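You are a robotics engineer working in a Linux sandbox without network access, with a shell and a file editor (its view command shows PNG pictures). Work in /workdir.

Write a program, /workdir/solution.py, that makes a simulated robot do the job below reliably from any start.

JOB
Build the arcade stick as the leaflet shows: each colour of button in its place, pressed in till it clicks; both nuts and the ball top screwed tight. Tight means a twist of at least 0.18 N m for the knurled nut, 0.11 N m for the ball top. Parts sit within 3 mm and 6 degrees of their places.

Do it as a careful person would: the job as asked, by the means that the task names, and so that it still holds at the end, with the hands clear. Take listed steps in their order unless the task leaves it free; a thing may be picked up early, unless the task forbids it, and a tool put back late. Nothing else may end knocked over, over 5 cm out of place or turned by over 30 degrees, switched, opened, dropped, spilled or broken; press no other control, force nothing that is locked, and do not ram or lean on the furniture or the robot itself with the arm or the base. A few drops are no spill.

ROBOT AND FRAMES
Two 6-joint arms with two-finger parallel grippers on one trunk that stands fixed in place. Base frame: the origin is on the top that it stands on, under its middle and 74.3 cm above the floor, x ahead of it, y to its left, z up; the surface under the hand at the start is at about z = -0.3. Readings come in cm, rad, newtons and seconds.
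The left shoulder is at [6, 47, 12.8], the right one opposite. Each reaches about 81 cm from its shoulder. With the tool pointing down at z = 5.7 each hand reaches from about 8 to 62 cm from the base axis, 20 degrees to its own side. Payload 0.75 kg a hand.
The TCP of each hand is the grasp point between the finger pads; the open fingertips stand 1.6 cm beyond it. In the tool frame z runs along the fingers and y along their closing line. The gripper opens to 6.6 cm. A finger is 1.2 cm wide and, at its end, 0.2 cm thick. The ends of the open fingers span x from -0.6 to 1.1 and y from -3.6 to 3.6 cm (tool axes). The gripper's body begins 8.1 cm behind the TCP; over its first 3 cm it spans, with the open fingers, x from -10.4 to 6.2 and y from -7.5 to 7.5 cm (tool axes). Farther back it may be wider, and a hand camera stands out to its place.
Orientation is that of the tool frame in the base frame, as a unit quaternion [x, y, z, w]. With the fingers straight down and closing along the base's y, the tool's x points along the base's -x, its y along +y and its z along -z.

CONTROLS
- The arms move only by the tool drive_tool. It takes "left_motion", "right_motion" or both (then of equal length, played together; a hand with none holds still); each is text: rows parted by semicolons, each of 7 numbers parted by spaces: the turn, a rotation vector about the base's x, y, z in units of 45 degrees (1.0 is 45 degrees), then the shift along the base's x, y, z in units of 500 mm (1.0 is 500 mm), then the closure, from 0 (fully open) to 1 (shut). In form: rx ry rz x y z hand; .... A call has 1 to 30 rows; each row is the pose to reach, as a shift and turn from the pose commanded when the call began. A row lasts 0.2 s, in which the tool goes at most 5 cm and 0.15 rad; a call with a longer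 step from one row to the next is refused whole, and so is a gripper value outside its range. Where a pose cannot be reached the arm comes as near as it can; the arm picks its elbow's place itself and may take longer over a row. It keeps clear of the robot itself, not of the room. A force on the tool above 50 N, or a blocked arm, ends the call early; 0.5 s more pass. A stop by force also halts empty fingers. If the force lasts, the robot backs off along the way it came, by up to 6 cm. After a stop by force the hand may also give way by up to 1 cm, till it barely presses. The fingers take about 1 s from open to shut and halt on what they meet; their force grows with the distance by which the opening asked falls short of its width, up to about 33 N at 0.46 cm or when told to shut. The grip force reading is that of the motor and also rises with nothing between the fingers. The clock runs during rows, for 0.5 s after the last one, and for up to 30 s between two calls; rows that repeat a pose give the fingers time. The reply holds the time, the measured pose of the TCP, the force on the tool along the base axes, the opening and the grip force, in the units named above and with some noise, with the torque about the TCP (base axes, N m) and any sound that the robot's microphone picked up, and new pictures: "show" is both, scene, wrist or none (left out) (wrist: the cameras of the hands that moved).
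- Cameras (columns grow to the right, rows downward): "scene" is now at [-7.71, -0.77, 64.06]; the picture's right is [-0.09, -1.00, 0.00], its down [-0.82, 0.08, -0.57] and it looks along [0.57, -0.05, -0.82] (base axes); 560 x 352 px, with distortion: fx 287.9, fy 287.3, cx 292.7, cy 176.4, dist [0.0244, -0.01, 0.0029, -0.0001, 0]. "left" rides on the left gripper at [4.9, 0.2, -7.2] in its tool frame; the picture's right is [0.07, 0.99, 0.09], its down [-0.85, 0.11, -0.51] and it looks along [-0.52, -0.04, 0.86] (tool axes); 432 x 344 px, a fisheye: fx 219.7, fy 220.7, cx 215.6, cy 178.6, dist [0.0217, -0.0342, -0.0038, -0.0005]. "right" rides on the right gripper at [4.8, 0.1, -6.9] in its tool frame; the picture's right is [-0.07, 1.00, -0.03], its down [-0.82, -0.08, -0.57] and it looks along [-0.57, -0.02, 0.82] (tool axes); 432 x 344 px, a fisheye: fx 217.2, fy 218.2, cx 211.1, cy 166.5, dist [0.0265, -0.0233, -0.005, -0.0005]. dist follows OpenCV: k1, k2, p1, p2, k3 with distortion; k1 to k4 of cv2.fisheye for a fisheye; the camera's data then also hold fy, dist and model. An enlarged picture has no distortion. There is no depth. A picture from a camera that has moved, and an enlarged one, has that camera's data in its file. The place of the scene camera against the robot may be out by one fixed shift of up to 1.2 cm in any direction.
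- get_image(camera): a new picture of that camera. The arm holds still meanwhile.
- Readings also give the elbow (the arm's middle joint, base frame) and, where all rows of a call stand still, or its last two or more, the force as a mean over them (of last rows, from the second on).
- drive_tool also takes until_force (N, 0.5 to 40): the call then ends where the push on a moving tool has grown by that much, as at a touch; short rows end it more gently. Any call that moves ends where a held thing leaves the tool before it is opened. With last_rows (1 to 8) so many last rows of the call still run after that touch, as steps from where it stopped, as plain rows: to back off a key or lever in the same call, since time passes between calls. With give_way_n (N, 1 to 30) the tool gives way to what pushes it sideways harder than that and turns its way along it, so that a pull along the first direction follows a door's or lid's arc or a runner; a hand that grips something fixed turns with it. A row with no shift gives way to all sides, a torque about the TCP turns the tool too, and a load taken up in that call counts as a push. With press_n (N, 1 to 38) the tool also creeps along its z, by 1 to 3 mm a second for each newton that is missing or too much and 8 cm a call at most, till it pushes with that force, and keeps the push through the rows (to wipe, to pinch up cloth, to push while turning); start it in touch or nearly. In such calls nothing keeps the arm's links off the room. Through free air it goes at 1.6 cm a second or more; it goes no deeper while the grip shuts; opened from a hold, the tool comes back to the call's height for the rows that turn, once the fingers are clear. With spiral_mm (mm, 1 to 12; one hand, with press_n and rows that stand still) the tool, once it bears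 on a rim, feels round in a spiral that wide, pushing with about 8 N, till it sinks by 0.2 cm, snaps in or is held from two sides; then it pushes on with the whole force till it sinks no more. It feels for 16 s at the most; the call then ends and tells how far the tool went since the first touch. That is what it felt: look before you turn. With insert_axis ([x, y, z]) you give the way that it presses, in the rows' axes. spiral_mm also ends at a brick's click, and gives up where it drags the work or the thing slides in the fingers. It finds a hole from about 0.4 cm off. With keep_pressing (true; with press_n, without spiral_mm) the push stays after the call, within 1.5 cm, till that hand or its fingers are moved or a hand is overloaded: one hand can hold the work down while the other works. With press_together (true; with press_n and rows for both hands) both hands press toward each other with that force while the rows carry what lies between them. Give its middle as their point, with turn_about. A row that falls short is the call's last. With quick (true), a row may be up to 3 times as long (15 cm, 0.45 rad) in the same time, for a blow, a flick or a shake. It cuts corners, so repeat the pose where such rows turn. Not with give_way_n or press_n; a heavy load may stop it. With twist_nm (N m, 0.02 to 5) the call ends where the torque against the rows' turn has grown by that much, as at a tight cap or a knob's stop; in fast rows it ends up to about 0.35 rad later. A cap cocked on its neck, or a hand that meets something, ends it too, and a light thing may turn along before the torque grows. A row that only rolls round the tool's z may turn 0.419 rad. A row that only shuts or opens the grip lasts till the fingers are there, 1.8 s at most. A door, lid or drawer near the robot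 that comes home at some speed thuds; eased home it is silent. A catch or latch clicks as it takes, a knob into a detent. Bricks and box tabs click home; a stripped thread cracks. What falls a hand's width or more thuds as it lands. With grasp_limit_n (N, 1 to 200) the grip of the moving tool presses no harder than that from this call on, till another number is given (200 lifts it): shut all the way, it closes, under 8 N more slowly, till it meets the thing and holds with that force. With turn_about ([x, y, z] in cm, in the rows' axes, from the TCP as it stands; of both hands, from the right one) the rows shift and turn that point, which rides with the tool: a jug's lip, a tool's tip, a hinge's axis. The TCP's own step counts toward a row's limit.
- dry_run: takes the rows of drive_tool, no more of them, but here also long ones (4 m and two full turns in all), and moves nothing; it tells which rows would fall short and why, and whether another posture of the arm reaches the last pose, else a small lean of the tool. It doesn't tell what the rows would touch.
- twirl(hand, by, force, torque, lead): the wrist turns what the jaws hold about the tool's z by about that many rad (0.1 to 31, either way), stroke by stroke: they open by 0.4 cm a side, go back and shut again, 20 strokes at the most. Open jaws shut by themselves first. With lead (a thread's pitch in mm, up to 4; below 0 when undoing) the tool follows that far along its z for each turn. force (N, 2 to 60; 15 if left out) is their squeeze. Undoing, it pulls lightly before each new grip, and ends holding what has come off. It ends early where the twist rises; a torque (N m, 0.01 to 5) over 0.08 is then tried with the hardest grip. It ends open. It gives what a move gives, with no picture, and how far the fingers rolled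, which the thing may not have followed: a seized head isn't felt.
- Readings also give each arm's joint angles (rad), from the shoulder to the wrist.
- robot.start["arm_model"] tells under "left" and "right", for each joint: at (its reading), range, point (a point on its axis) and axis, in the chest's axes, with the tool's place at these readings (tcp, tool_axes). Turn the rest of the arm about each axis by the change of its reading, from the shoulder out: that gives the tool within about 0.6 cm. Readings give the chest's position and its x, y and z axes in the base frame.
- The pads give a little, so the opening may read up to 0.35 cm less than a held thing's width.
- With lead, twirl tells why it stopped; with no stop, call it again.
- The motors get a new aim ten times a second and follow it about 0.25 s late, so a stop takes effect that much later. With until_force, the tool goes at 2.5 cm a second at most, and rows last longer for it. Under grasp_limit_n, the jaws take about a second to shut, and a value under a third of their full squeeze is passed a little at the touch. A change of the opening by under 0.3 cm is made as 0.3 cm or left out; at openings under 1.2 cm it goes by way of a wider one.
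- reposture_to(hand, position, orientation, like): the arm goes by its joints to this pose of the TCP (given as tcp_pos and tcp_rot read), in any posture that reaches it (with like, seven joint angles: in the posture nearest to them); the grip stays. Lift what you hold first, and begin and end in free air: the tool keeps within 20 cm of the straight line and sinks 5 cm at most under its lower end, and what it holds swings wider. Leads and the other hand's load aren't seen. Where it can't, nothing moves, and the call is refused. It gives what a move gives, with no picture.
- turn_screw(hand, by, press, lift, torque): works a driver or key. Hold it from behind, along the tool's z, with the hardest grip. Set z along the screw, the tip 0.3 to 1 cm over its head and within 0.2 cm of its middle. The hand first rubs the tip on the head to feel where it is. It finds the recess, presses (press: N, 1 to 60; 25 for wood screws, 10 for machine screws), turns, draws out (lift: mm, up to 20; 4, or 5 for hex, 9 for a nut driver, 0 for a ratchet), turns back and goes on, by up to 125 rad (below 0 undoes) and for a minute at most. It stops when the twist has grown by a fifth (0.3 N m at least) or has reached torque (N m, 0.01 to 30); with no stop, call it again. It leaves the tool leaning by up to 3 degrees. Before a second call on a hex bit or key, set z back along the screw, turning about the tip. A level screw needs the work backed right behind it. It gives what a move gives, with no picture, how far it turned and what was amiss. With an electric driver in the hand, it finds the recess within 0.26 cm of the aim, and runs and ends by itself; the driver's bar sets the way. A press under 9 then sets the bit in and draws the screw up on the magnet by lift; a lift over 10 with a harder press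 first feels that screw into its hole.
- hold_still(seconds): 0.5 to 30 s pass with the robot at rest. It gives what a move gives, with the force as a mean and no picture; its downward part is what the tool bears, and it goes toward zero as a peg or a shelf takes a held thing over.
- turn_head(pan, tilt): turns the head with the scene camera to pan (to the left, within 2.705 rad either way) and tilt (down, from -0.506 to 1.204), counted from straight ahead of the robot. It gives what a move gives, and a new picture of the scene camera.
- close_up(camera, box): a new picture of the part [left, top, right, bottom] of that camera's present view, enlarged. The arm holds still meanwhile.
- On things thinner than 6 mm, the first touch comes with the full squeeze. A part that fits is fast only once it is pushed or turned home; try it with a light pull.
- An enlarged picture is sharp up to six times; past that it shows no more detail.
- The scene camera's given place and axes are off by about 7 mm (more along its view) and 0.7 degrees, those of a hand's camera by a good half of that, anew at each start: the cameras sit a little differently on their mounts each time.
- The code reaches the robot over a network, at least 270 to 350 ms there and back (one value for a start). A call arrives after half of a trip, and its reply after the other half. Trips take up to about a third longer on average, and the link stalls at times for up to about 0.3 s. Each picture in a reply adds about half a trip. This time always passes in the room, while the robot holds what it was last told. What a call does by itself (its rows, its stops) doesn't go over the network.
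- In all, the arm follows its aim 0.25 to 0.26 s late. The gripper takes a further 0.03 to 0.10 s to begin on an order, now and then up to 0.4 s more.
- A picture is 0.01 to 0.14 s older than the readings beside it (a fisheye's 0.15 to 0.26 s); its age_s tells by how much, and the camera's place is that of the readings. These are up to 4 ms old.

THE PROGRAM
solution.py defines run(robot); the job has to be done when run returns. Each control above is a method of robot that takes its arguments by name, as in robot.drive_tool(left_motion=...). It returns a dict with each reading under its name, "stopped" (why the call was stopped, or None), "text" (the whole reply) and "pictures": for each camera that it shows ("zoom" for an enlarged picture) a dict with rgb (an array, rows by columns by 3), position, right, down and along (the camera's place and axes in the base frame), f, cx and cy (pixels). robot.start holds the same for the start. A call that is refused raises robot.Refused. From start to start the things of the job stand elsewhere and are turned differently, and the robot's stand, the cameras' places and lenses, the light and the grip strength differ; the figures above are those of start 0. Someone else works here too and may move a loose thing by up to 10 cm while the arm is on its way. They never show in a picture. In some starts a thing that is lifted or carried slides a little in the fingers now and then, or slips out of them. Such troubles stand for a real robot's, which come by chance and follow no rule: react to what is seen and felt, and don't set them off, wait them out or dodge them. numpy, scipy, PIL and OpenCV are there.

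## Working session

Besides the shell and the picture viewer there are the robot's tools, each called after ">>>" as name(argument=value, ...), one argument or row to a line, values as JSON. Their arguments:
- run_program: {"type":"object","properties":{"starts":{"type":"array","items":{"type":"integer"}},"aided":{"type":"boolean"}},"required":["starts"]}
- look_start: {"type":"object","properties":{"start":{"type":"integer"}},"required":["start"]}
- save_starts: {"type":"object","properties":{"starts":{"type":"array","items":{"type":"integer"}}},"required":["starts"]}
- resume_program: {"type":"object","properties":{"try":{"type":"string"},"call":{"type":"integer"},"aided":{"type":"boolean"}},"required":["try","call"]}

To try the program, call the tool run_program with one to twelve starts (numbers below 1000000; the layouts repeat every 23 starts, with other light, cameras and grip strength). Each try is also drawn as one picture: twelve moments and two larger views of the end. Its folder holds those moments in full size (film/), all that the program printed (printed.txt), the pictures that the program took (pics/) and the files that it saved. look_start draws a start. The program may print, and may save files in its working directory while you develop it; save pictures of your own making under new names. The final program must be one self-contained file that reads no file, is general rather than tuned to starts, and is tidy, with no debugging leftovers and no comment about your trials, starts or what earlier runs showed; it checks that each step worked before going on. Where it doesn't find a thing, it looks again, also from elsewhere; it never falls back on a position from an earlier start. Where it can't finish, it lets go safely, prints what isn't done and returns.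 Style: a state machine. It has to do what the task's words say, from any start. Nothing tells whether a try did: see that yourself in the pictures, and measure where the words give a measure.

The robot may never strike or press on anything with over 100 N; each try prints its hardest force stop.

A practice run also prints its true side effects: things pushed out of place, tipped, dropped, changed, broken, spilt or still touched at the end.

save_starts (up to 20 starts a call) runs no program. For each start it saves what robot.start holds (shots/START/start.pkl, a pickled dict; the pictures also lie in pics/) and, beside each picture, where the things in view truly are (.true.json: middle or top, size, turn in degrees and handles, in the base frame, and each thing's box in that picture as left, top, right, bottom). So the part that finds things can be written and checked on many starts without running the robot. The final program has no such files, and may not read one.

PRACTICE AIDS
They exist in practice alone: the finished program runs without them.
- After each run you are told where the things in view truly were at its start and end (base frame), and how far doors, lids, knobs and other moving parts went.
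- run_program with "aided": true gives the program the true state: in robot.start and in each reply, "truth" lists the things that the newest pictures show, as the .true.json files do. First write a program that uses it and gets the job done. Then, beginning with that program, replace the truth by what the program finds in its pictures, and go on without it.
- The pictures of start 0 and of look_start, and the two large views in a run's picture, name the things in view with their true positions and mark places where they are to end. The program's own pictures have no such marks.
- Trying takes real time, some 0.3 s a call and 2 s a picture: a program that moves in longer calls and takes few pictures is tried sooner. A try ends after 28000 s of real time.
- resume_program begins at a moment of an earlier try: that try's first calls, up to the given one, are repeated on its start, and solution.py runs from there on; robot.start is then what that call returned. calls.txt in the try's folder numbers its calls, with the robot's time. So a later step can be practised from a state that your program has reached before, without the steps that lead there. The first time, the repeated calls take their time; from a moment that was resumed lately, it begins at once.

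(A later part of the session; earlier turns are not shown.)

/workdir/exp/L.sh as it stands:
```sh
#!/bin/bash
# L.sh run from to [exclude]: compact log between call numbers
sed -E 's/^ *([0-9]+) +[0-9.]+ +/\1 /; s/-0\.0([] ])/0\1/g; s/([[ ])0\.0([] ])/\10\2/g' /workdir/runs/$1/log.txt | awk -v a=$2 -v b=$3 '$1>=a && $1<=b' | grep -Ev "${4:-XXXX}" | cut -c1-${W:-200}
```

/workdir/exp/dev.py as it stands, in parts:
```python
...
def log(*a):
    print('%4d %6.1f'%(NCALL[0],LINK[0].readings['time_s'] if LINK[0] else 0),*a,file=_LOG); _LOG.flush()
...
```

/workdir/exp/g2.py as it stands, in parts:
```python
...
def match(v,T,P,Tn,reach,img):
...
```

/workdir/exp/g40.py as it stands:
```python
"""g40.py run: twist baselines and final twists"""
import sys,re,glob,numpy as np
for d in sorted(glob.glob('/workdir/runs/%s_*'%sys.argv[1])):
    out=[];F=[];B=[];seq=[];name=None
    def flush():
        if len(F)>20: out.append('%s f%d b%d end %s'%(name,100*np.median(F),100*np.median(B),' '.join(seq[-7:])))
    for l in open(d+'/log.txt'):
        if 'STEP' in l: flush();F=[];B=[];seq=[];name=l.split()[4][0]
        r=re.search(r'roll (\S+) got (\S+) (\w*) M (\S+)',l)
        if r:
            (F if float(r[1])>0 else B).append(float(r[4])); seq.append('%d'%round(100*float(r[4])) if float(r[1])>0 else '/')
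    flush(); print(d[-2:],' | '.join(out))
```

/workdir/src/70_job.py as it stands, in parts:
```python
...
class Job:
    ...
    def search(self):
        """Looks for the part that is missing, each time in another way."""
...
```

```bash
cd /workdir/exp; cat > g60.py <<'EOF'
"""statistics of feel_past per kind: stalls before passing"""
import glob,re,sys,collections
import numpy as np
res=collections.defaultdict(list)
for d in sorted(sum((glob.glob('/workdir/runs/%s_*'%r) for r in sys.argv[1].split(',')),[])):
    kind=None; seq=[]; pre=None
    def flush(end):
        global seq
        if seq: res[kind].append((d[-11:],seq,end,pre0,lean))
        seq=[]
    for l in open(d+'/log.txt'):
        m=re.match(r' *(\d+) +([\d.]+) +(.*)',l)
        if not m: continue
        n,t,x=m.groups()
        if x.startswith('STEP'):
            flush('step'); kind=re.search(r'(small button|large button|unit|gate|plate|nut|washer|sleeve|ball)',x).group(1); lean=x[x.index('lean'):]
        mm=re.match(r'(sink|trim|sight) ?(-?\d+)?(?: sway ([\d.]+))? miss \[(\S+) (\S+) (\S+)\] z (\S+)',x)
        if mm and mm.group(1)=='sink':
            if not seq: pre0=pre
            seq.append((int(n),int(mm.group(2)),float(mm.group(3) or 0),float(mm.group(4)),float(mm.group(5)),float(mm.group(7))))
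        elif mm: flush(mm.group(1)); pre=(float(mm.group(4)),float(mm.group(5)),float(mm.group(7)))
        else: flush(x[:7])
LED={'nut':[1.8],'ball':[4.9],'plate':[1.8],'washer':[4.9,3.9],'sleeve':[4.9,3.9],'unit':[0],'small button':[0],'large button':[0]}
if __name__=='__main__':
  for k,v in res.items():
    if k not in LED: continue
    c=collections.Counter()
    for d,seq,end,pre,lean in v:
        if seq[0][1]!=6: continue
        led=min(LED[k],key=lambda z:abs(z-pre[2])); dep={'nut':.4,'ball':.3}.get(k,.75)
        ok=[i for i,s in enumerate(seq) if s[5]<led-dep+.005]
        if ok:
            s=seq[:ok[0]+1]; c[max((q[1] if not q[2] else 100+int(q[2]*10)) for q in s)]+=1
        else: c[999]+=1
    print(k,sorted(c.items()))
EOF
python3 g60.py 025,028,030,031,032; cd ..; W=110 exp/L.sh 032_start80 497 560 "settle|held|case 0"
```

```text
small button [(6, 48), (8, 15), (110, 12), (115, 1), (999, 25)]
large button [(6, 201), (8, 52), (110, 36), (115, 2), (999, 93)]
unit [(6, 21), (8, 12), (110, 5), (115, 1), (999, 8)]
plate [(6, 29), (8, 8), (110, 3), (999, 6)]
nut [(6, 61), (8, 15), (110, 12), (120, 1), (999, 12)]
washer [(6, 37), (8, 20), (110, 3), (999, 13)]
sleeve [(6, 46), (8, 8), (110, 5), (999, 19)]
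ball [(6, 16), (8, 9), (13, 1), (110, 4), (120, 2), (999, 15)]
499 sight miss [-1.9 0.4 0] z 2.81 TRUE [4.3 -1.8] z [6.9, 8.3] tilt 2
500 trim 6 miss [0.3 -0.4 0] z 2.62 F -2
501 trim 6 miss [-0.3 -0.4 0] z 2.28 F -3
502 trim 6 miss [-1.5 1.5 0] z 2.22 F 3
503 trim 6 miss [-0.4 -0.3 0] z 1.98 F 0
504 sink 6 miss [-0.4 0.1 0] z 1.97 F 7
505 sink 8 miss [-0.4 0.5 0] z 2.01 F 3
506 sink 10 sway 1.0 miss [-0.7 0.8 0] z 2.00 F 4
507 sink 11 sway 1.5 miss [-2.1 1.9 0] z 2.00 F 17
508 sink 12 sway 2.0 miss [-1.6 0.9 0] z 2.00 F 15
509 sink 12 sway 2.0 miss [-1.7 1.3 0] z 2.01 F 14
510 sink 8 miss [-1.8 1.7 0] z 1.99 F 4
511 sink 13 miss [-2.9 3.0 0] z 1.99 F 4
512 roll 0.45 got 0.450  M 0.06 lead 2 at [2.3 -5.4 18.8] w 2.20 g 33
513 roll 0.45 got 0.441  M 0.04 lead 12 at [0.4 -6.1 18.8] w 2.20 g 33
514 roll 0.45 got 0.459  M 0.05 lead 6 at [-1.1 -6.1 18.9] w 2.20 g 33
515 sink -8 miss [-0.2 4.8 0] z 2.23 F 1
516 sink -8 miss [-0.1 4.5 0] z 2.51 F -6
516 SETBACK insert the knurled nut catches on its way in
519 sight miss [0 -1.1 0] z 2.23 TRUE [2.1 0.3] z [6.3, 7.8] tilt 3
520 trim 6 miss [0.3 -0.1 0] z 1.99 F 0
521 trim 2 miss [0.2 0.2 0] z 1.88 F 0
522 sink 6 miss [0.2 0.4 0] z 1.88 F 10
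523 sink 8 miss [0.3 0.5 0] z 1.88 F 11
524 sink 10 sway 1.0 miss [-0.1 0.4 0] z 1.20 F 6
525 sink 8 miss [-0.2 0.5 0] z 1.19 F 4
526 sink 13 miss [-0.5 0.8 0] z 1.19 F 15
527 roll 0.50 got 0.491  M 0.03 lead 9 at [1.2 -2.2 14.5] w 2.23 g 33
528 roll 0.50 got 0.505  M 0.05 lead 5 at [1.1 -2.3 14.4] w 2.23 g 33
529 roll 0.50 got 0.497  M 0.06 lead 8 at [1.1 -2.4 14.3] w 2.23 g 33
530 sink -8 miss [-1.8 1.4 0] z 1.32 F -13
531 sink -8 miss [-0.9 0.7 0] z 1.53 F -18
532 sink -8 miss [-0.6 0 0.0] z 1.77 F -14
532 SETBACK insert the knurled nut catches on its way in
538 >> drive_tool ['stopped in row 20 (left hand): the arm was blocked; the commanded pose is now the measured
538 SETBACK insert a move was stopped: stopped in row 20 (left hand): the arm was blocked; the commanded pose 
541 sight miss [4.7 1.2 0] z 2.50 TRUE [-2.4 -3.5] z [6.4, 8.0] tilt 5
544 sight miss [0 0.8 0] z 2.05 TRUE [1.6 -2.4] z [6.0, 7.6] tilt 4
545 trim 3 miss [0.5 0.3 0] z 2.05 F -2
546 trim 3 miss [0.4 0.3 0] z 2.04 F -2
547 trim 3 miss [0.4 0.3 0] z 2.04 F 1
548 trim 3 miss [0.4 0.3 0] z 2.04 F 1
549 sink 6 miss [0.3 0.3 0] z 2.03 F 4
550 sink 8 miss [0.2 0.4 0] z 2.03 F 10
551 sink 10 sway 1.0 miss [0 0.9 0] z 2.02 F 14
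552 sink 11 sway 1.5 miss [-0.1 0.9 0] z 2.01 F 11
553 sink 12 sway 2.0 miss [-0.2 2.6 0] z 2.00 F 5
554 sink 12 sway 2.0 miss [0.6 1.6 0] z 1.98 F 9
555 sink 8 miss [0.4 2.0 0] z 1.98 F 4
556 sink 13 miss [0.1 2.5 0] z 2.00 F 9
557 roll 0.50 got 0.480  M 0.10 lead 20 at [0.2 -5.3 22.0] w 2.20 g 33
558 roll 0.50 got 0.504  M 0.05 lead 16 at [0.6 -6.1 22.0] w 2.20 g 33
559 roll 0.50 got 0.505  M 0.03 lead 11 at [0.7 -6.4 21.8] w 2.20 g 34
560 sink -8 miss [-2.8 6.5 0] z 2.01 F 1
```

```bash
cd /workdir/exp; cat > g61.py <<'EOF'
import sys; sys.argv=['x','025,028,030,031,032']
from g60 import *
for k in ('nut','ball'):
    z=sorted((seq[-1][5],d) for d,seq,end,pre,lean in res[k] if end.startswith('roll') and seq[0][1]>0)
    print(k,' '.join('%.2f'%a for a,b in z)); print([ (a,b[:3]+b[9:]) for a,b in z if (1.36<a<1.85 if k=='nut' else a>4.62)])
for k in LED:
    v=[(d,seq,end,pre,lean) for d,seq,end,pre,lean in res[k] if seq[0][1]==6]
    print(k,len(v),'swayed',sum(any(s[2] for s in seq) for d,seq,*_ in v),'sway1.5',sum(any(s[2]>1.2 for s in seq) for d,seq,*_ in v),'sway2',sum(any(s[2]>1.7 for s in seq) for d,seq,*_ in v),'2x',[d[:3]+'/'+d[9:] for d,seq,*_ in v if sum(s[2]>1.7 for s in seq)>1])
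EOF
sed -i "s/d\[-11:\]/d.split('\/')[-1]/" g60.py; python3 g61.py
```

```text
nut 0.73 0.88 0.88 0.90 0.90 0.90 0.93 0.94 0.96 0.97 0.97 0.99 0.99 0.99 1.00 1.00 1.00 1.01 1.01 1.01 1.02 1.02 1.02 1.02 1.03 1.03 1.04 1.04 1.05 1.05 1.05 1.06 1.06 1.08 1.08 1.09 1.09 1.09 1.10 1.10 1.12 1.12 1.13 1.13 1.13 1.14 1.14 1.15 1.15 1.15 1.16 1.16 1.16 1.17 1.17 1.17 1.18 1.18 1.18 1.19 1.19 1.20 1.21 1.21 1.21 1.23 1.24 1.24 1.25 1.26 1.26 1.26 1.28 1.28 1.29 1.29 1.30 1.30 1.30 1.30 1.30 1.32 1.33 1.44 1.78 1.91 1.92 1.96 1.99 1.99 2.00
[(1.44, '03286'), (1.78, '03274')]
ball 4.33 4.37 4.40 4.43 4.44 4.44 4.44 4.45 4.46 4.47 4.48 4.48 4.48 4.49 4.49 4.50 4.50 4.53 4.53 4.53 4.54 4.54 4.55 4.55 4.55 4.56 4.57 4.58 4.58 4.59 4.61 4.61 4.62 4.63 4.63 4.63 4.65 4.65
[(4.63, '02517'), (4.63, '02824'), (4.63, '02828'), (4.65, '02824'), (4.65, '03052')]
nut 101 swayed 25 sway1.5 9 sway2 9 2x ['032/72', '032/72', '032/74', '032/80', '032/80', '032/80', '032/85', '032/86']
ball 47 swayed 14 sway1.5 4 sway2 4 2x ['031/63', '032/69', '032/86']
plate 46 swayed 4 sway1.5 1 sway2 1 2x ['032/72']
washer 73 swayed 5 sway1.5 0 sway2 0 2x []
sleeve 78 swayed 13 sway1.5 2 sway2 2 2x []
unit 47 swayed 6 sway1.5 1 sway2 0 2x []
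small button 101 swayed 19 sway1.5 1 sway2 0 2x []
large button 384 swayed 63 sway1.5 11 sway2 8 2x ['032/87', '032/87', '032/87', '032/87', '032/87', '032/87', '032/87', '032/87']
```

```bash
cd /workdir; W=110 exp/L.sh 032_start87 280 352 "settle"; grep -n "SETBACK\|STEP" runs/032_start87/log.txt | sed -n 18,24p | cut -c1-130
```

```text
282 push 12.0 [1.8 1.5 19.1] [-0.1 -0.2 -0.1] 
283 >> drive_tool ['heard: snap']
283 push 22.0 [-5.8 -5.3 26.9] [-0.4 -0.4 -1.3] CLICK
285 STEP red large button right cost 3.8 lean 0.38  r 64 58
287 hover 0.76 [-0.4 -1.9 2.8 0.3 -0.2 0]
292 held 0.63 [4.7 0.1 4.4 0.9 -1.6 0] open 2.93/3.18
294 held 0.57 [0 0 0 0 0 0] open 2.93/3.18
294 case 0.95 226 [0.6 -0.8 -0.6 -0.2 0.1 0]
294 sight miss [-0.5 -2.2 0] z 1.74 TRUE [-3.7 -0.7] z [6.6, 9.6] tilt 3
296 held 0.55 [0 -0.1 0 0.0 0 0] open 2.93/3.18
296 case 0.93 184 [0.3 0 0.1 -0.1 0 0]
296 sight miss [0.4 -0.6 0] z 0.30 TRUE [-4.7 -2.7] z [5.3, 8.3] tilt 3
297 trim 4 miss [-0.3 0.3 0] z -0.03 F 1
298 sink 6 miss [-0.4 0.4 0] z -0.30 F 3
299 sink 6 miss [-0.6 0.1 0] z -0.35 F 2
300 sink 8 miss [-0.9 0.2 0] z -0.36 F 5
301 sink 10 sway 1.0 miss [-1.4 -1.1 0] z -0.39 F 6
302 sink 11 sway 1.5 miss [-1.3 -0.8 0] z -0.41 F 5
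303 sink 12 sway 2.0 miss [-2.2 -0.6 0] z -0.46 F 7
304 sink 12 sway 2.0 miss [-2.1 -1.3 0] z -0.49 F 6
304 SETBACK insert the large button catches on its way in
307 held 0.59 [-3.7 -0.1 2.8 0 2.6 0] open 2.92/3.18
307 case 0.94 213 [-0.3 0 0.0 0 0 0]
307 sight miss [6.1 2.6 0] z 1.67 TRUE [-7.7 -3.7] z [6.3, 9.4] tilt 5
309 held 0.55 [0 0.1 -0.1 0 0 0] open 2.92/3.18
309 case 0.94 178 [0 -0.2 0.1 0 0 0.0]
309 sight miss [-1.3 -0.1 0] z 0.51 TRUE [-0.7 -0.7] z [5.3, 8.3] tilt 3
310 trim 6 miss [-0.9 0.1 0] z 0.15 F 4
311 trim 1 miss [0.5 0.4 0] z -0.16 F 2
312 sink 6 miss [0.1 0.1 0] z -0.17 F 7
313 sink 8 miss [-2.4 0.5 0] z -0.51 F 5
314 sink 6 miss [-2.3 0.5 0] z -0.51 F 6
315 sink 8 miss [-2.3 0.5 0] z -0.51 F 7
316 sink 10 sway 1.0 miss [-2.5 0.2 0] z -0.51 F 12
317 sink 11 sway 1.5 miss [-2.7 0 0] z -0.50 F 9
318 sink 12 sway 2.0 miss [-2.7 -1.0 0] z -0.52 F 10
319 sink 12 sway 2.0 miss [-2.7 -0.8 0] z -0.53 F 15
319 SETBACK insert the large button catches on its way in
323 held 0.59 [0 0.1 0 0 0 0.0] open 2.90/3.18
323 case 0.97 199 [0 0.0 -0.1 0 0 0]
323 sight miss [-0.4 1.8 0] z 1.44 TRUE [-1.7 -2.7] z [6.1, 9.1] tilt 3
325 held 0.63 [0.1 0 0.1 0 0 0] open 2.90/3.18
325 case 0.93 178 [0 0 0.1 0 0 0]
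325 sight miss [-0.2 -0.4 0] z 0.49 TRUE [-1.7 -0.7] z [5.3, 8.3] tilt 3
326 trim 6 miss [-0.2 -0.8 0] z 0.29 F 4
327 trim 4 miss [0.5 0.8 0] z -0.28 F 0
328 sink 6 miss [-0.7 0.1 0] z -0.51 F 3
329 sink 6 miss [-0.9 -0.2 0] z -0.52 F 2
330 sink 8 miss [-0.9 -0.2 0] z -0.52 F 4
331 sink 10 sway 1.0 miss [-0.9 -1.4 0] z -0.52 F 11
332 sink 11 sway 1.5 miss [-1.0 -1.4 0] z -0.53 F 5
333 sink 12 sway 2.0 miss [-1.2 -1.6 0] z -0.54 F 8
334 sink 12 sway 2.0 miss [-1.3 -1.5 0] z -0.56 F 6
334 SETBACK insert the large button catches on its way in
337 held 0.64 [-0.8 1.2 2.0 1.5 -13.2 0.4] open 2.88/3.18
337 case 0.96 201 [-0.4 0.3 0.1 0 0 -0.1]
337 sight miss [2.6 1.9 0] z 1.78 TRUE [-3.8 -3.8] z [6.3, 9.4] tilt 4
339 held 0.58 [-0.1 0 -0.1 0 0 0] open 2.88/3.18
339 case 0.89 183 [0.1 0.1 -0.3 0 -0.1 0]
339 sight miss [-0.7 -1.4 0] z 0.49 TRUE [2.2 1.2] z [4.8, 8.4] tilt 16
340 trim 6 miss [-0.1 0.3 0] z 0.17 F 3
341 trim 2 miss [0.1 0.5 0] z -0.21 F -2
342 sink 6 miss [-0.6 -1.1 0] z -0.21 F 3
343 sink 8 miss [-0.5 -0.6 0] z -0.26 F 1
344 sink 10 sway 1.0 miss [-1.9 0.2 0] z -0.41 F 8
345 sink 6 miss [-1.9 0.1 0] z -0.42 F 11
346 sink 8 miss [-1.8 0.2 0] z -0.42 F 9
347 sink 10 sway 1.0 miss [-2.1 0 0.0] z -0.43 F 14
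348 sink 11 sway 1.5 miss [-1.5 -0.1 0] z -0.42 F 3
349 sink 12 sway 2.0 miss [-1.9 -1.2 0] z -0.40 F 10
350 sink 12 sway 2.0 miss [-1.7 -0.9 0] z -0.41 F 11
350 SETBACK insert the large button catches on its way in
316: 421  895.8 STEP red large button left cost 1.7 lean 0.16  r 59 50
342: 457  964.3 STEP white large button left cost 1.1 lean 0.08  r 56 55
368: 489 1026.5 STEP yellow large button right cost 4.6 lean 0.38  r 65 53
394: 522 1101.7 STEP green large button right cost 0.0 lean -0.00  r 38 49
421: 553 1160.6 STEP joystick unit left cost 0.1 lean -0.00  r 44 45
441: 575 1204.6 STEP square gate left cost 0.1 lean -0.00  r 19 44
458: 592 1239.1 STEP mounting plate left cost 1.8 lean -0.00  r 32 44
```

```bash
cd /workdir/exp; cat > g62.py <<'EOF'
import glob,re
for d in sorted(glob.glob('/workdir/runs/03[12]_*')):
    out=[];last=None;cur=[];kind=''
    for l in open(d+'/log.txt'):
        x=l[12:].strip()
        if x.startswith('STEP'): kind='N' if 'nut' in x else 'B'
        m=re.match(r'sink (-?\d+).* z (\S+) F (\S+)',x)
        if m and int(m.group(1))<0: cur.append((float(m.group(2)),float(m.group(3))))
        else:
            if cur: out.append('%s%.1f:+%.1f/F%.0f'%(kind,last,10*(cur[-1][0]-last),sum(c[1] for c in cur[1:])/max(len(cur)-1,1))); cur=[]
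            if m: last=float(m.group(2))
    print(d[-11:],' '.join(out))
EOF
python3 g62.py; cd ..; for s in 69 86; do n=$(grep "STEP ball" runs/032_start$s/log.txt | tail -1 | awk '{print $1}'); W=110 exp/L.sh 032_start$s $((n+8)) $((n+50)) "settle|held|case 0|roll"; done
```

```text
031_start55 N1.1:+5.6/F-4 N1.2:+-0.1/F-8 N1.3:+4.2/F-4 N1.3:+4.4/F-4 N1.3:+1.9/F-5 B4.5:+0.9/F-4
031_start60 N1.1:+0.1/F-4 N1.0:+7.0/F-2 N1.0:+0.0/F-6 B4.4:+2.7/F-5
031_start61 N1.2:+0.0/F-4 N1.0:+0.3/F-4 B4.3:+7.0/F-8 B4.4:+0.9/F-6
031_start63 N1.3:+0.6/F-6 N1.2:+1.8/F-4 B4.6:+1.3/F-2
032_start69 N1.3:+-0.3/F-8 N1.1:+-0.2/F-4 B4.6:+-0.4/F-3
032_start71 N1.1:+-0.5/F-3 N0.9:+1.0/F-12 B4.4:+0.5/F-4
032_start72 N2.0:+6.5/F-2 N2.0:+-3.3/F0 N1.2:+-0.6/F-5
032_start73 N1.0:+-0.7/F-12 N0.9:+-0.5/F-3 B4.5:+-0.4/F-2
032_start74 N1.1:+3.7/F-13 N1.8:+-0.4/F1 N0.9:+0.2/F-14 B4.6:+-0.8/F1
032_start77 N1.1:+4.9/F-14 N0.9:+-1.3/F-2 B4.5:+0.5/F-18
032_start78 N1.2:+-0.6/F-9 N1.1:+-0.2/F-8 B4.5:+0.1/F-20
032_start80 N2.0:+5.2/F-6 N1.2:+5.8/F-16 N2.0:+-0.3/F1 N1.9:+4.1/F-6
032_start82 N1.1:+-0.3/F-3 N1.1:+-0.5/F-7 B4.5:+-0.5/F-3
032_start85 N1.9:+4.5/F-6 N1.2:+-0.4/F-3 N1.0:+-1.1/F-7 B4.5:+-0.3/F-5
032_start86 N1.3:+-0.3/F-2 N1.4:+-0.6/F-5 B4.6:+0.2/F-10
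032_start87 N1.3:+-0.2/F-13 N1.3:+-0.5/F-4 B4.6:+0.4/F-4
1098 case 1.00 342 [-0.5 0 -0.1 0.1 0 0]
1098 sight miss [0.1 0.9 0] z 6.47 TRUE [0.4 -0.7] z [11.8, 15.3] tilt 1
1100 case 1.00 316 [0.2 -0.1 -0.1 0 0.0 0]
1100 sight miss [0.4 0.7 0] z 5.31 TRUE [-0.6 -0.8] z [10.6, 14.1] tilt 1
1103 sink 8 miss [3.9 -3.3 0] z 4.91 F 0
1104 sink 8 miss [3.6 -3.8 0] z 4.86 F 3
1105 sink 13 miss [3.0 -4.3 0] z 4.86 F 4
1109 amends [0.2 0.1 -0.4]
1110 trim 1 miss [0.9 -0.1 0] z 4.91 F -1
1111 trim 0 miss [-0.2 0.2 0] z 4.90 F 1
1112 sink 6 miss [0 0 0] z 4.89 F 4
1113 sink 8 miss [0 0.1 0] z 4.88 F 4
1114 sink 10 sway 1.0 miss [0.8 -0.7 0] z 4.63 F 4
1115 sink 6 miss [0.8 -0.7 0] z 4.63 F 4
1116 sink 8 miss [0.8 -0.8 0] z 4.63 F 5
1117 sink 10 sway 1.0 miss [0 -1.2 0] z 4.63 F 11
1118 sink 11 sway 1.5 miss [0.1 -0.8 0] z 4.63 F 7
1119 sink 12 sway 2.0 miss [-0.2 -0.6 0] z 4.61 F 13
1120 sink 12 sway 2.0 miss [0.2 -0.4 0] z 4.62 F 6
1121 sink 8 miss [0.1 -0.6 0] z 4.63 F 1
1122 sink 13 miss [0.1 -0.6 0] z 4.62 F 3
1126 sink -8 miss [0.3 -1.7 0] z 4.59 F -1
1127 sink -8 miss [0.4 -1.4 0] z 4.58 F -2
1128 sink -8 miss [0.9 -1.1 0] z 4.57 F -2
1129 sink -8 miss [1.4 -0.4 0] z 4.58 F -4
1129 release miss [1.4 -0.4 0] z 4.58
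1134 case 1.00 305 [0.7 0.5 0.7 -0.1 -0.1 0]
984 sight miss [1.6 -1.4 0] z 6.20 TRUE [-1.5 1.0] z [11.0, 14.3] tilt 0
986 sight miss [0.2 -0.9 0] z 5.19 TRUE [-0.5 0] z [10.0, 13.3] tilt 0
988 sink 8 miss [-4.2 -1.9 0] z 5.20 F 4
989 sink 13 miss [-4.8 -2.1 0] z 4.85 F 1
990 sink 8 miss [-6.1 -1.2 0] z 4.88 F 4
991 sink 13 miss [-6.3 -0.9 0] z 4.88 F 5
993 amends [0.1 -0.1 -0.2]
994 trim 4 miss [0.4 -0.2 0] z 5.08 F 2
995 trim 2 miss [0 -0.1 0] z 4.93 F -0
996 sink 6 miss [0.1 0.4 0] z 4.83 F 2
997 sink 6 miss [-0.2 0.1 0] z 4.62 F -0
998 sink 6 miss [-0.2 0.1 0] z 4.62 F 2
999 sink 8 miss [-0.4 0.3 0] z 4.61 F 3
1000 sink 10 sway 1.0 miss [-0.6 0.2 0] z 4.62 F 4
1001 sink 11 sway 1.5 miss [-0.4 0.2 0] z 4.61 F 8
1002 sink 12 sway 2.0 miss [-0.4 0.2 0] z 4.60 F 12
1003 sink 12 sway 2.0 miss [-0.1 0.1 0] z 4.59 F 7
1004 sink 8 miss [-0.2 0 0] z 4.60 F 4
1005 sink 13 miss [-0.4 0.4 0] z 4.58 F 5
1009 sink -8 miss [-0.9 -0.2 0] z 4.58 F -5
1010 sink -8 miss [-0.8 -0.2 0] z 4.58 F -9
1011 sink -8 miss [-0.6 -0.3 0] z 4.60 F -9
1012 sink -8 miss [-0.5 -0.5 0] z 4.60 F -12
1012 release miss [-0.5 -0.5 0] z 4.60
```

```bash
cd /workdir/exp; cat P.py | head -30; python3 P.py 032_start72:481,487,493 032_start74:463 032_start85:478 032_start72:496; grep -h -A12 "STEP mounting plate" ../runs/03[02]_*/log.txt | grep -m40 " case [01]" | awk '{printf "%s/%s ",$4,$5}'
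```

```text
"""P.py run:n,n,... [run:n...] -> pics/a.png with fits drawn; env C=cols, K=scale, RAW=1"""
from lib import *
ims=[]
for arg in sys.argv[1:]:
    run,ns=arg.split(':'); R=recs(run); sc=[r['scale'] for r in R if r['kind'] in('cal','snap')]; sc=sc[0] if sc else 1; ns=[int(n) for n in ns.split(',')]
    V=views([r for r in R if r['n'] in ns or r['kind']=='cal'])
    for v in V:
        it=[((PANEL if r['name']=='case' else [k for k in KINDS if k.name==r['name']][0].shape).scaled(sc),r['frame']) for r in R if r['kind']=='fit' and r['n']==v.n]
        im=overlay(v,[] if os.environ.get('RAW') else it,k=float(os.environ.get('K',1)),dim=False); cv2.putText(im,'%s:%d'%(run[4:],v.n),(4,14),0,.45,(255,255,0),1); ims.append(im)
mont(ims,int(os.environ.get('C',3)),'a')
1.00/31 1.00/69 1.00/100 0.96/80 0.99/86 0.97/86 0.93/42 0.97/77 0.84/21 0.99/68 1.00/62 0.93/68 1.00/44 0.99/70 1.00/42 0.99/77 0.95/81 0.99/82 0.97/36 0.95/71 0.99/120 0.98/61 0.94/96 1.00/23 0.99/144 0.99/92 1.00/51 0.98/47 0.98/89 1.00/22 1.00/62 0.98/60 0.95/83 0.97/51 0.92/66 0.98/48 0.97/30 1.00/71 1.00/48 0.99/72 
```

View /workdir/pics/a.png

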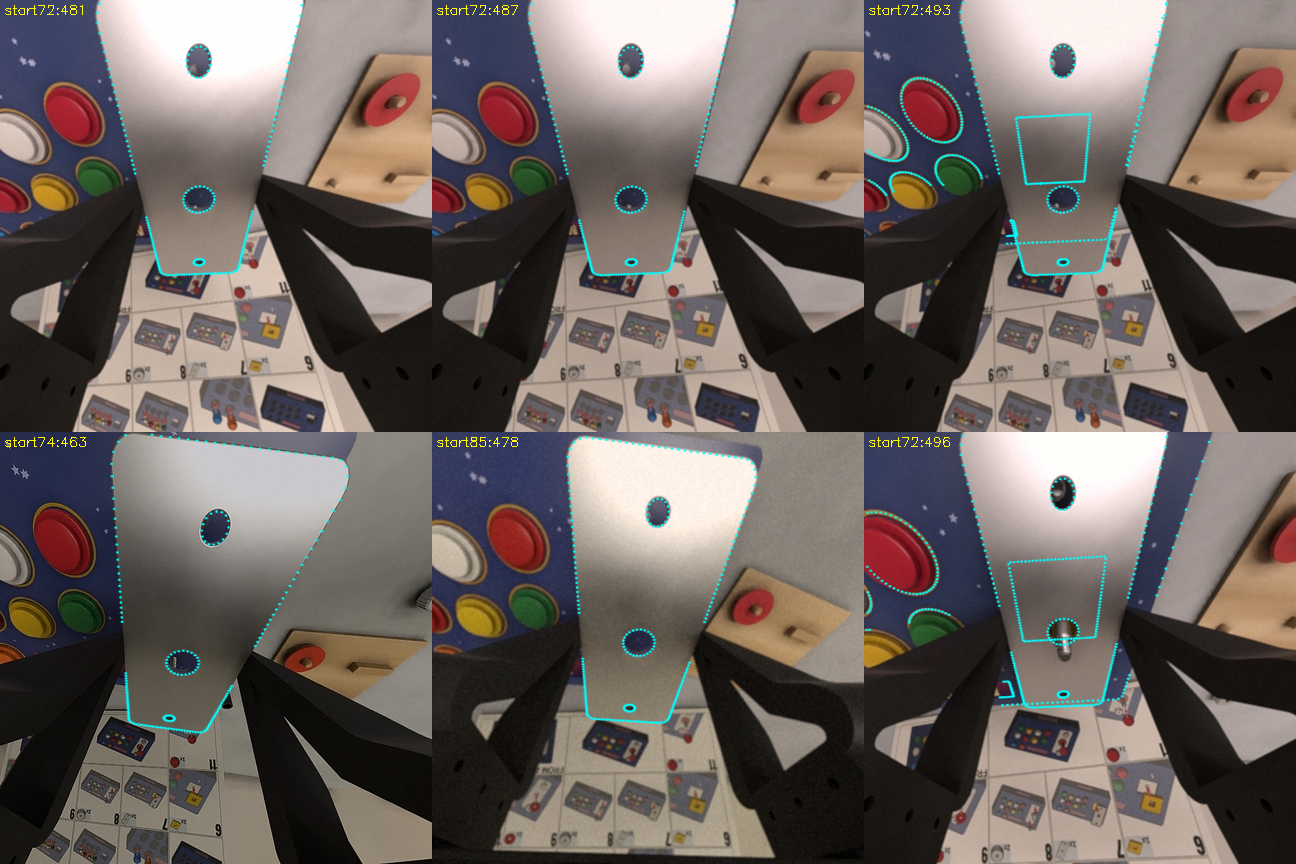

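```bash
cd /workdir; grep -n "SETBACK screw" runs/032_start87/log.txt | cut -c1-40; n=$(grep -m1 "SETBACK screw" runs/032_start87/log.txt | awk '{print $1}'); W=100 exp/L.sh 032_start87 $((n-7)) $((n+75)) "settle|held 0|case [01]|>>" | head -60; python3 exp/g40.py 032; W=230 exp/L.sh 032_start73 74 84
```

```text
652: 809 1630.8 SETBACK screw a move was
662: 823 1661.0 SETBACK screw a move was
672: 836 1689.2 SETBACK screw a move was
802 roll 0.41 got 0.385  M 0.17 lead 19 at [-3.4 -0.7 8.1] w 2.12 g 33
803 roll 0.25 got 0.244  M 0.33 lead 29 at [-3.6 -1.0 8.1] w 2.14 g 33
804 roll 0.05 got 0.054  M 0.28 lead 22 at [-4.0 -1.3 8.3] w 2.18 g 33
805 roll 0.11 got 0.114  M 0.25 lead 20 at [-4.8 -2.2 8.4] w 2.20 g 33
806 roll 0.15 got 0.165  M 0.11 lead 9 at [-7.0 -2.8 8.4] w 2.11 g 33
807 roll 0.33 got 0.342  M -0.05 lead -5 at [-8.6 -3.0 8.4] w 1.84 g 33
808 roll 0.41 got 0.389  M 0.17 lead 16 at [-6.7 -0.9 8.6] w 1.37 g 33
809 roll 0.25 got 0.263 STOP M -0.03 lead -0 at [-6.1 -0.1 8.9] w 0.00 g 26
809 SETBACK screw a move was stopped: stopped in row 4 (left hand): the held thing left the tool; th
814 CHECK 0.14 panel z 4.82 TRUE [-1.9 0.5] z [5.3, 6.6] tilt 0
820 roll 0.41 got 0.412  M 0.00 lead -1 at [-1.6 -3.0 9.1] w 2.16 g 33
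821 roll 0.41 got 0.408  M -0.05 lead 1 at [-5.9 -5.3 9.2] w 1.87 g 33
822 roll 0.41 got 0.399  M 0.14 lead 13 at [-4.7 -3.7 9.5] w 1.30 g 33
823 roll 0.29 got 0.301 STOP M -0.04 lead -0 at [-4.6 -2.8 9.8] w 0.00 g 26
823 SETBACK screw a move was stopped: stopped in row 4 (left hand): the held thing left the tool; th
828 CHECK 0.04 panel z 4.97 TRUE [-1.4 0.4] z [5.3, 6.6] tilt 0
833 roll 0.41 got 0.406  M 0.07 lead 3 at [-1.5 -3.4 7.1] w 2.18 g 33
834 roll 0.38 got 0.392  M -0.12 lead -9 at [-6.4 -6.2 7.2] w 1.89 g 33
835 roll 0.41 got 0.408  M -0.14 lead -7 at [-8.4 -5.0 7.7] w 1.33 g 33
836 roll 0.41 got 0.352 STOP M -0.05 lead -0 at [-7.2 -3.9 7.8] w 0.00 g 25
836 SETBACK screw a move was stopped: stopped in row 4 (left hand): the held thing left the tool; th
841 CHECK 0.08 panel z 4.74 TRUE [-2.0 0.5] z [5.3, 6.6] tilt 0
846 roll 0.41 got 0.379  M 0.28 lead 24 at [-0.7 -2.0 7.0] w 2.16 g 33
847 roll 0.11 got 0.126  M 0.01 lead 5 at [-1.5 -2.8 7.2] w 2.16 g 33
848 roll 0.41 got 0.427  M -0.14 lead -12 at [-5.8 -4.7 7.0] w 1.93 g 33
849 roll 0.41 got 0.364  M 0.53 lead 34 at [-5.6 -4.1 7.1] w 1.69 g 33
850 roll 0.04 got 0.043  M 0.50 lead 31 at [-5.3 -3.8 7.1] w 1.69 g 33
853 roll -1.38 got -1.368  M -0.03 lead -13 at [-1.9 -2.7 34.7] w 3.89 g 0
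859 roll 0.05 got 0.036  M 0.24 lead 21 at [-0.5 -0.3 9.0] w 2.21 g 33
860 roll 0.05 got 0.055  M 0.22 lead 16 at [-0.5 -0.6 8.9] w 2.21 g 33
861 roll 0.05 got 0.052  M 0.18 lead 15 at [-0.4 0 9.1] w 2.21 g 33
862 roll 0.05 got 0.049  M 0.14 lead 15 at [-0.4 0 9.0] w 2.21 g 33
863 roll 0.29 got 0.275  M 0.34 lead 32 at [-0.4 -0.1 9.2] w 2.14 g 34
865 STEP knurled nut left cost 2.8 lean -0.00  r 33 44
868 hover 0.90 [-0.5 -5.0 1.8 0.5 0.2 0]
876 sight miss [-1.3 -1.9 0] z 3.44 TRUE [-0.6 1.8] z [7.7, 9.1] tilt 1
879 sight miss [-1.1 0.2 0] z 2.33 TRUE [-0.6 -0.2] z [6.7, 8.1] tilt 1
880 trim 6 miss [0.3 -0.2 0] z 2.04 F 1
881 trim 3 miss [0.1 0 0] z 2.01 F 4
882 trim 3 miss [0 0.3 0] z 1.80 F 2
883 sink 6 miss [0 0.2 0] z 1.59 F 4
884 sink 6 miss [-0.1 0 0] z 1.48 F 5
69 n f4 b-3 end 7 5 11 33 35 / 37 | n f5 b-2 end 3 5 27 35 39 / 38 | t f5 b-1 end 4 14 19 111 115 / 68
71 n f4 b-2 end 6 6 6 37 38 / 47 | n f3 b0 end -1 -7 9 38 38 / 45 | t f5 b-4 end 7 12 20 61 74 / 48
72 n f5 b0 end 5 22 20 44 46 / 43
73 n f5 b-2 end / 12 14 3 -2 10 50 | n f6 b0 end 21 7 21 9 33 / 32 | t f3 b-4 end 7 10 13 56 50 / 36
74 n f5 b-1 end 4 14 20 36 33 / 32 | n f7 b-1 end 34 41 / 2 11 18 33 | t f4 b-1 end 7 5 10 31 42 / 32
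77 n f6 b-2 end 34 / 26 22 17 6 47 | n f5 b-2 end 7 5 5 27 / 36 41 | t f5 b-6 end 13 20 21 32 31 / 39
78 n f6 b-2 end 4 6 29 37 39 / 39 | n f7 b-1 end 2 6 17 40 39 / 37 | t f5 b-2 end 3 11 17 55 64 / 36
80 n f4 b-6 end 0 3 -1 2 9 6 /
82 n f5 b-1 end 5 -2 16 34 39 / 29 | n f5 b1 end 6 6 4 20 / 34 31 | t f3 b-1 end 1 0 22 32 64 / 45
85 n f4 b-4 end 36 / 18 14 10 10 45 | n f4 b-4 end 2 14 22 39 37 / 38 | t f5 b1 end 3 12 19 63 63 / 47
86 n f5 b0 end 19 26 30 40 / 21 30 | n f6 b-2 end -1 4 12 32 40 / 36 | t f5 b-1 end 8 4 / 2 12 38 38
87 n f6 b0 end 50 / 24 22 18 14 34 | n f6 b-3 end 6 4 16 26 / 33 33 | t f5 b-3 end 3 9 14 53 56 / 32
74 >> dry_run ["right hand would fall short: row 18 (row 18: the arm would meet the robot's body; short by 1.3 cm and 0 rad; no clear posture reaches the last pose from here; it does with the tool turned by [-0.14, -0.209, 0.052] 
75 >> dry_run ['every row is in reach']
75 STEP orange small button right cost 4.1 lean 0.38  r 18 62
77 hover 0.78 [0.8 -1.5 1.3 -0.4 0.1 0]
78 settle 1 [-0.1 1.1 1.0]
79 >> drive_tool ["right hand out of reach, approached as far as the arm can: row 5 (row 5: the arm would meet the robot's body; short by 0.3 cm and 0 rad)"]
82 settle 4 [-0.3 0 2.3]
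```

```bash
cd /workdir/exp; cat Q.py | head; python3 Q.py 032_start87:292,294,296,307,337,339; cat g43.py | head -30
```

```text
"""Q.py run:n,n -> crops about the held/hover fit"""
from lib import *
ims=[]
for arg in sys.argv[1:]:
    run,ns=arg.split(':'); R=recs(run); sc=[r['scale'] for r in R if r['kind'] in('cal','snap')][0]; ns=[int(n) for n in ns.split(',')]
    for v in views([r for r in R if r['n'] in ns or r['kind']=='cal']):
        it=[([k for k in KINDS if k.name==r['name']][0].shape.scaled(sc),r['frame']) for r in R if r['kind']=='fit' and r['n']==v.n and r['name']!='case']
        im=overlay(v,it,k=3,dim=False,crop=int(os.environ.get('S',330))); cv2.putText(im,'%s:%d'%(run[4:],v.n),(4,14),0,.45,(255,255,0),1); ims.append(im)
mont(ims,int(os.environ.get('C',3)),'a')
"""large in-hand corrections"""
import sys,re,glob,numpy as np,collections
S=collections.defaultdict(list)
for d in sorted(sum([glob.glob('/workdir/runs/%s_*'%a) for a in sys.argv[1:]],[])):
    pend=None
    for l in open(d+'/log.txt'):
        if 'STEP' in l: name=re.search(r'STEP (.*) (left|right)',l)[1].split()[-1]; k=0
        m=re.search(r'held (\S+) \[(.*)\]',l)
        if m:
            c=np.array(m[2].split(),float); k+=1; S[name,min(k,3)].append(float(m[1]))
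            if '028_start42' in d and 325<int(l.split()[0])<380: continue
            if np.linalg.norm(c[:3])>(2.0 if k>1 else 4.5) or abs(c[4])>3: pend=(pend or '')+'%s:%s %s k%d %s %s '%(d[-9:].replace('start',''),l.split()[0],name,k,m[1],np.rint(c[[0,1,2,4]]).astype(int).tolist())
        m=re.search(r'sight miss (\[.*?\]) z \S+ ?(TRUE \[.*?\])?.*?(tilt \d+)?$',l)
        if m and pend: print(pend,m[1],m[2],m[3]); pend=None
print(' '.join('%s%d %.2f/%.2f/%.2f;'%(k[0],k[1],*np.percentile(v,[0,10,50])) for k,v in S.items()))
```

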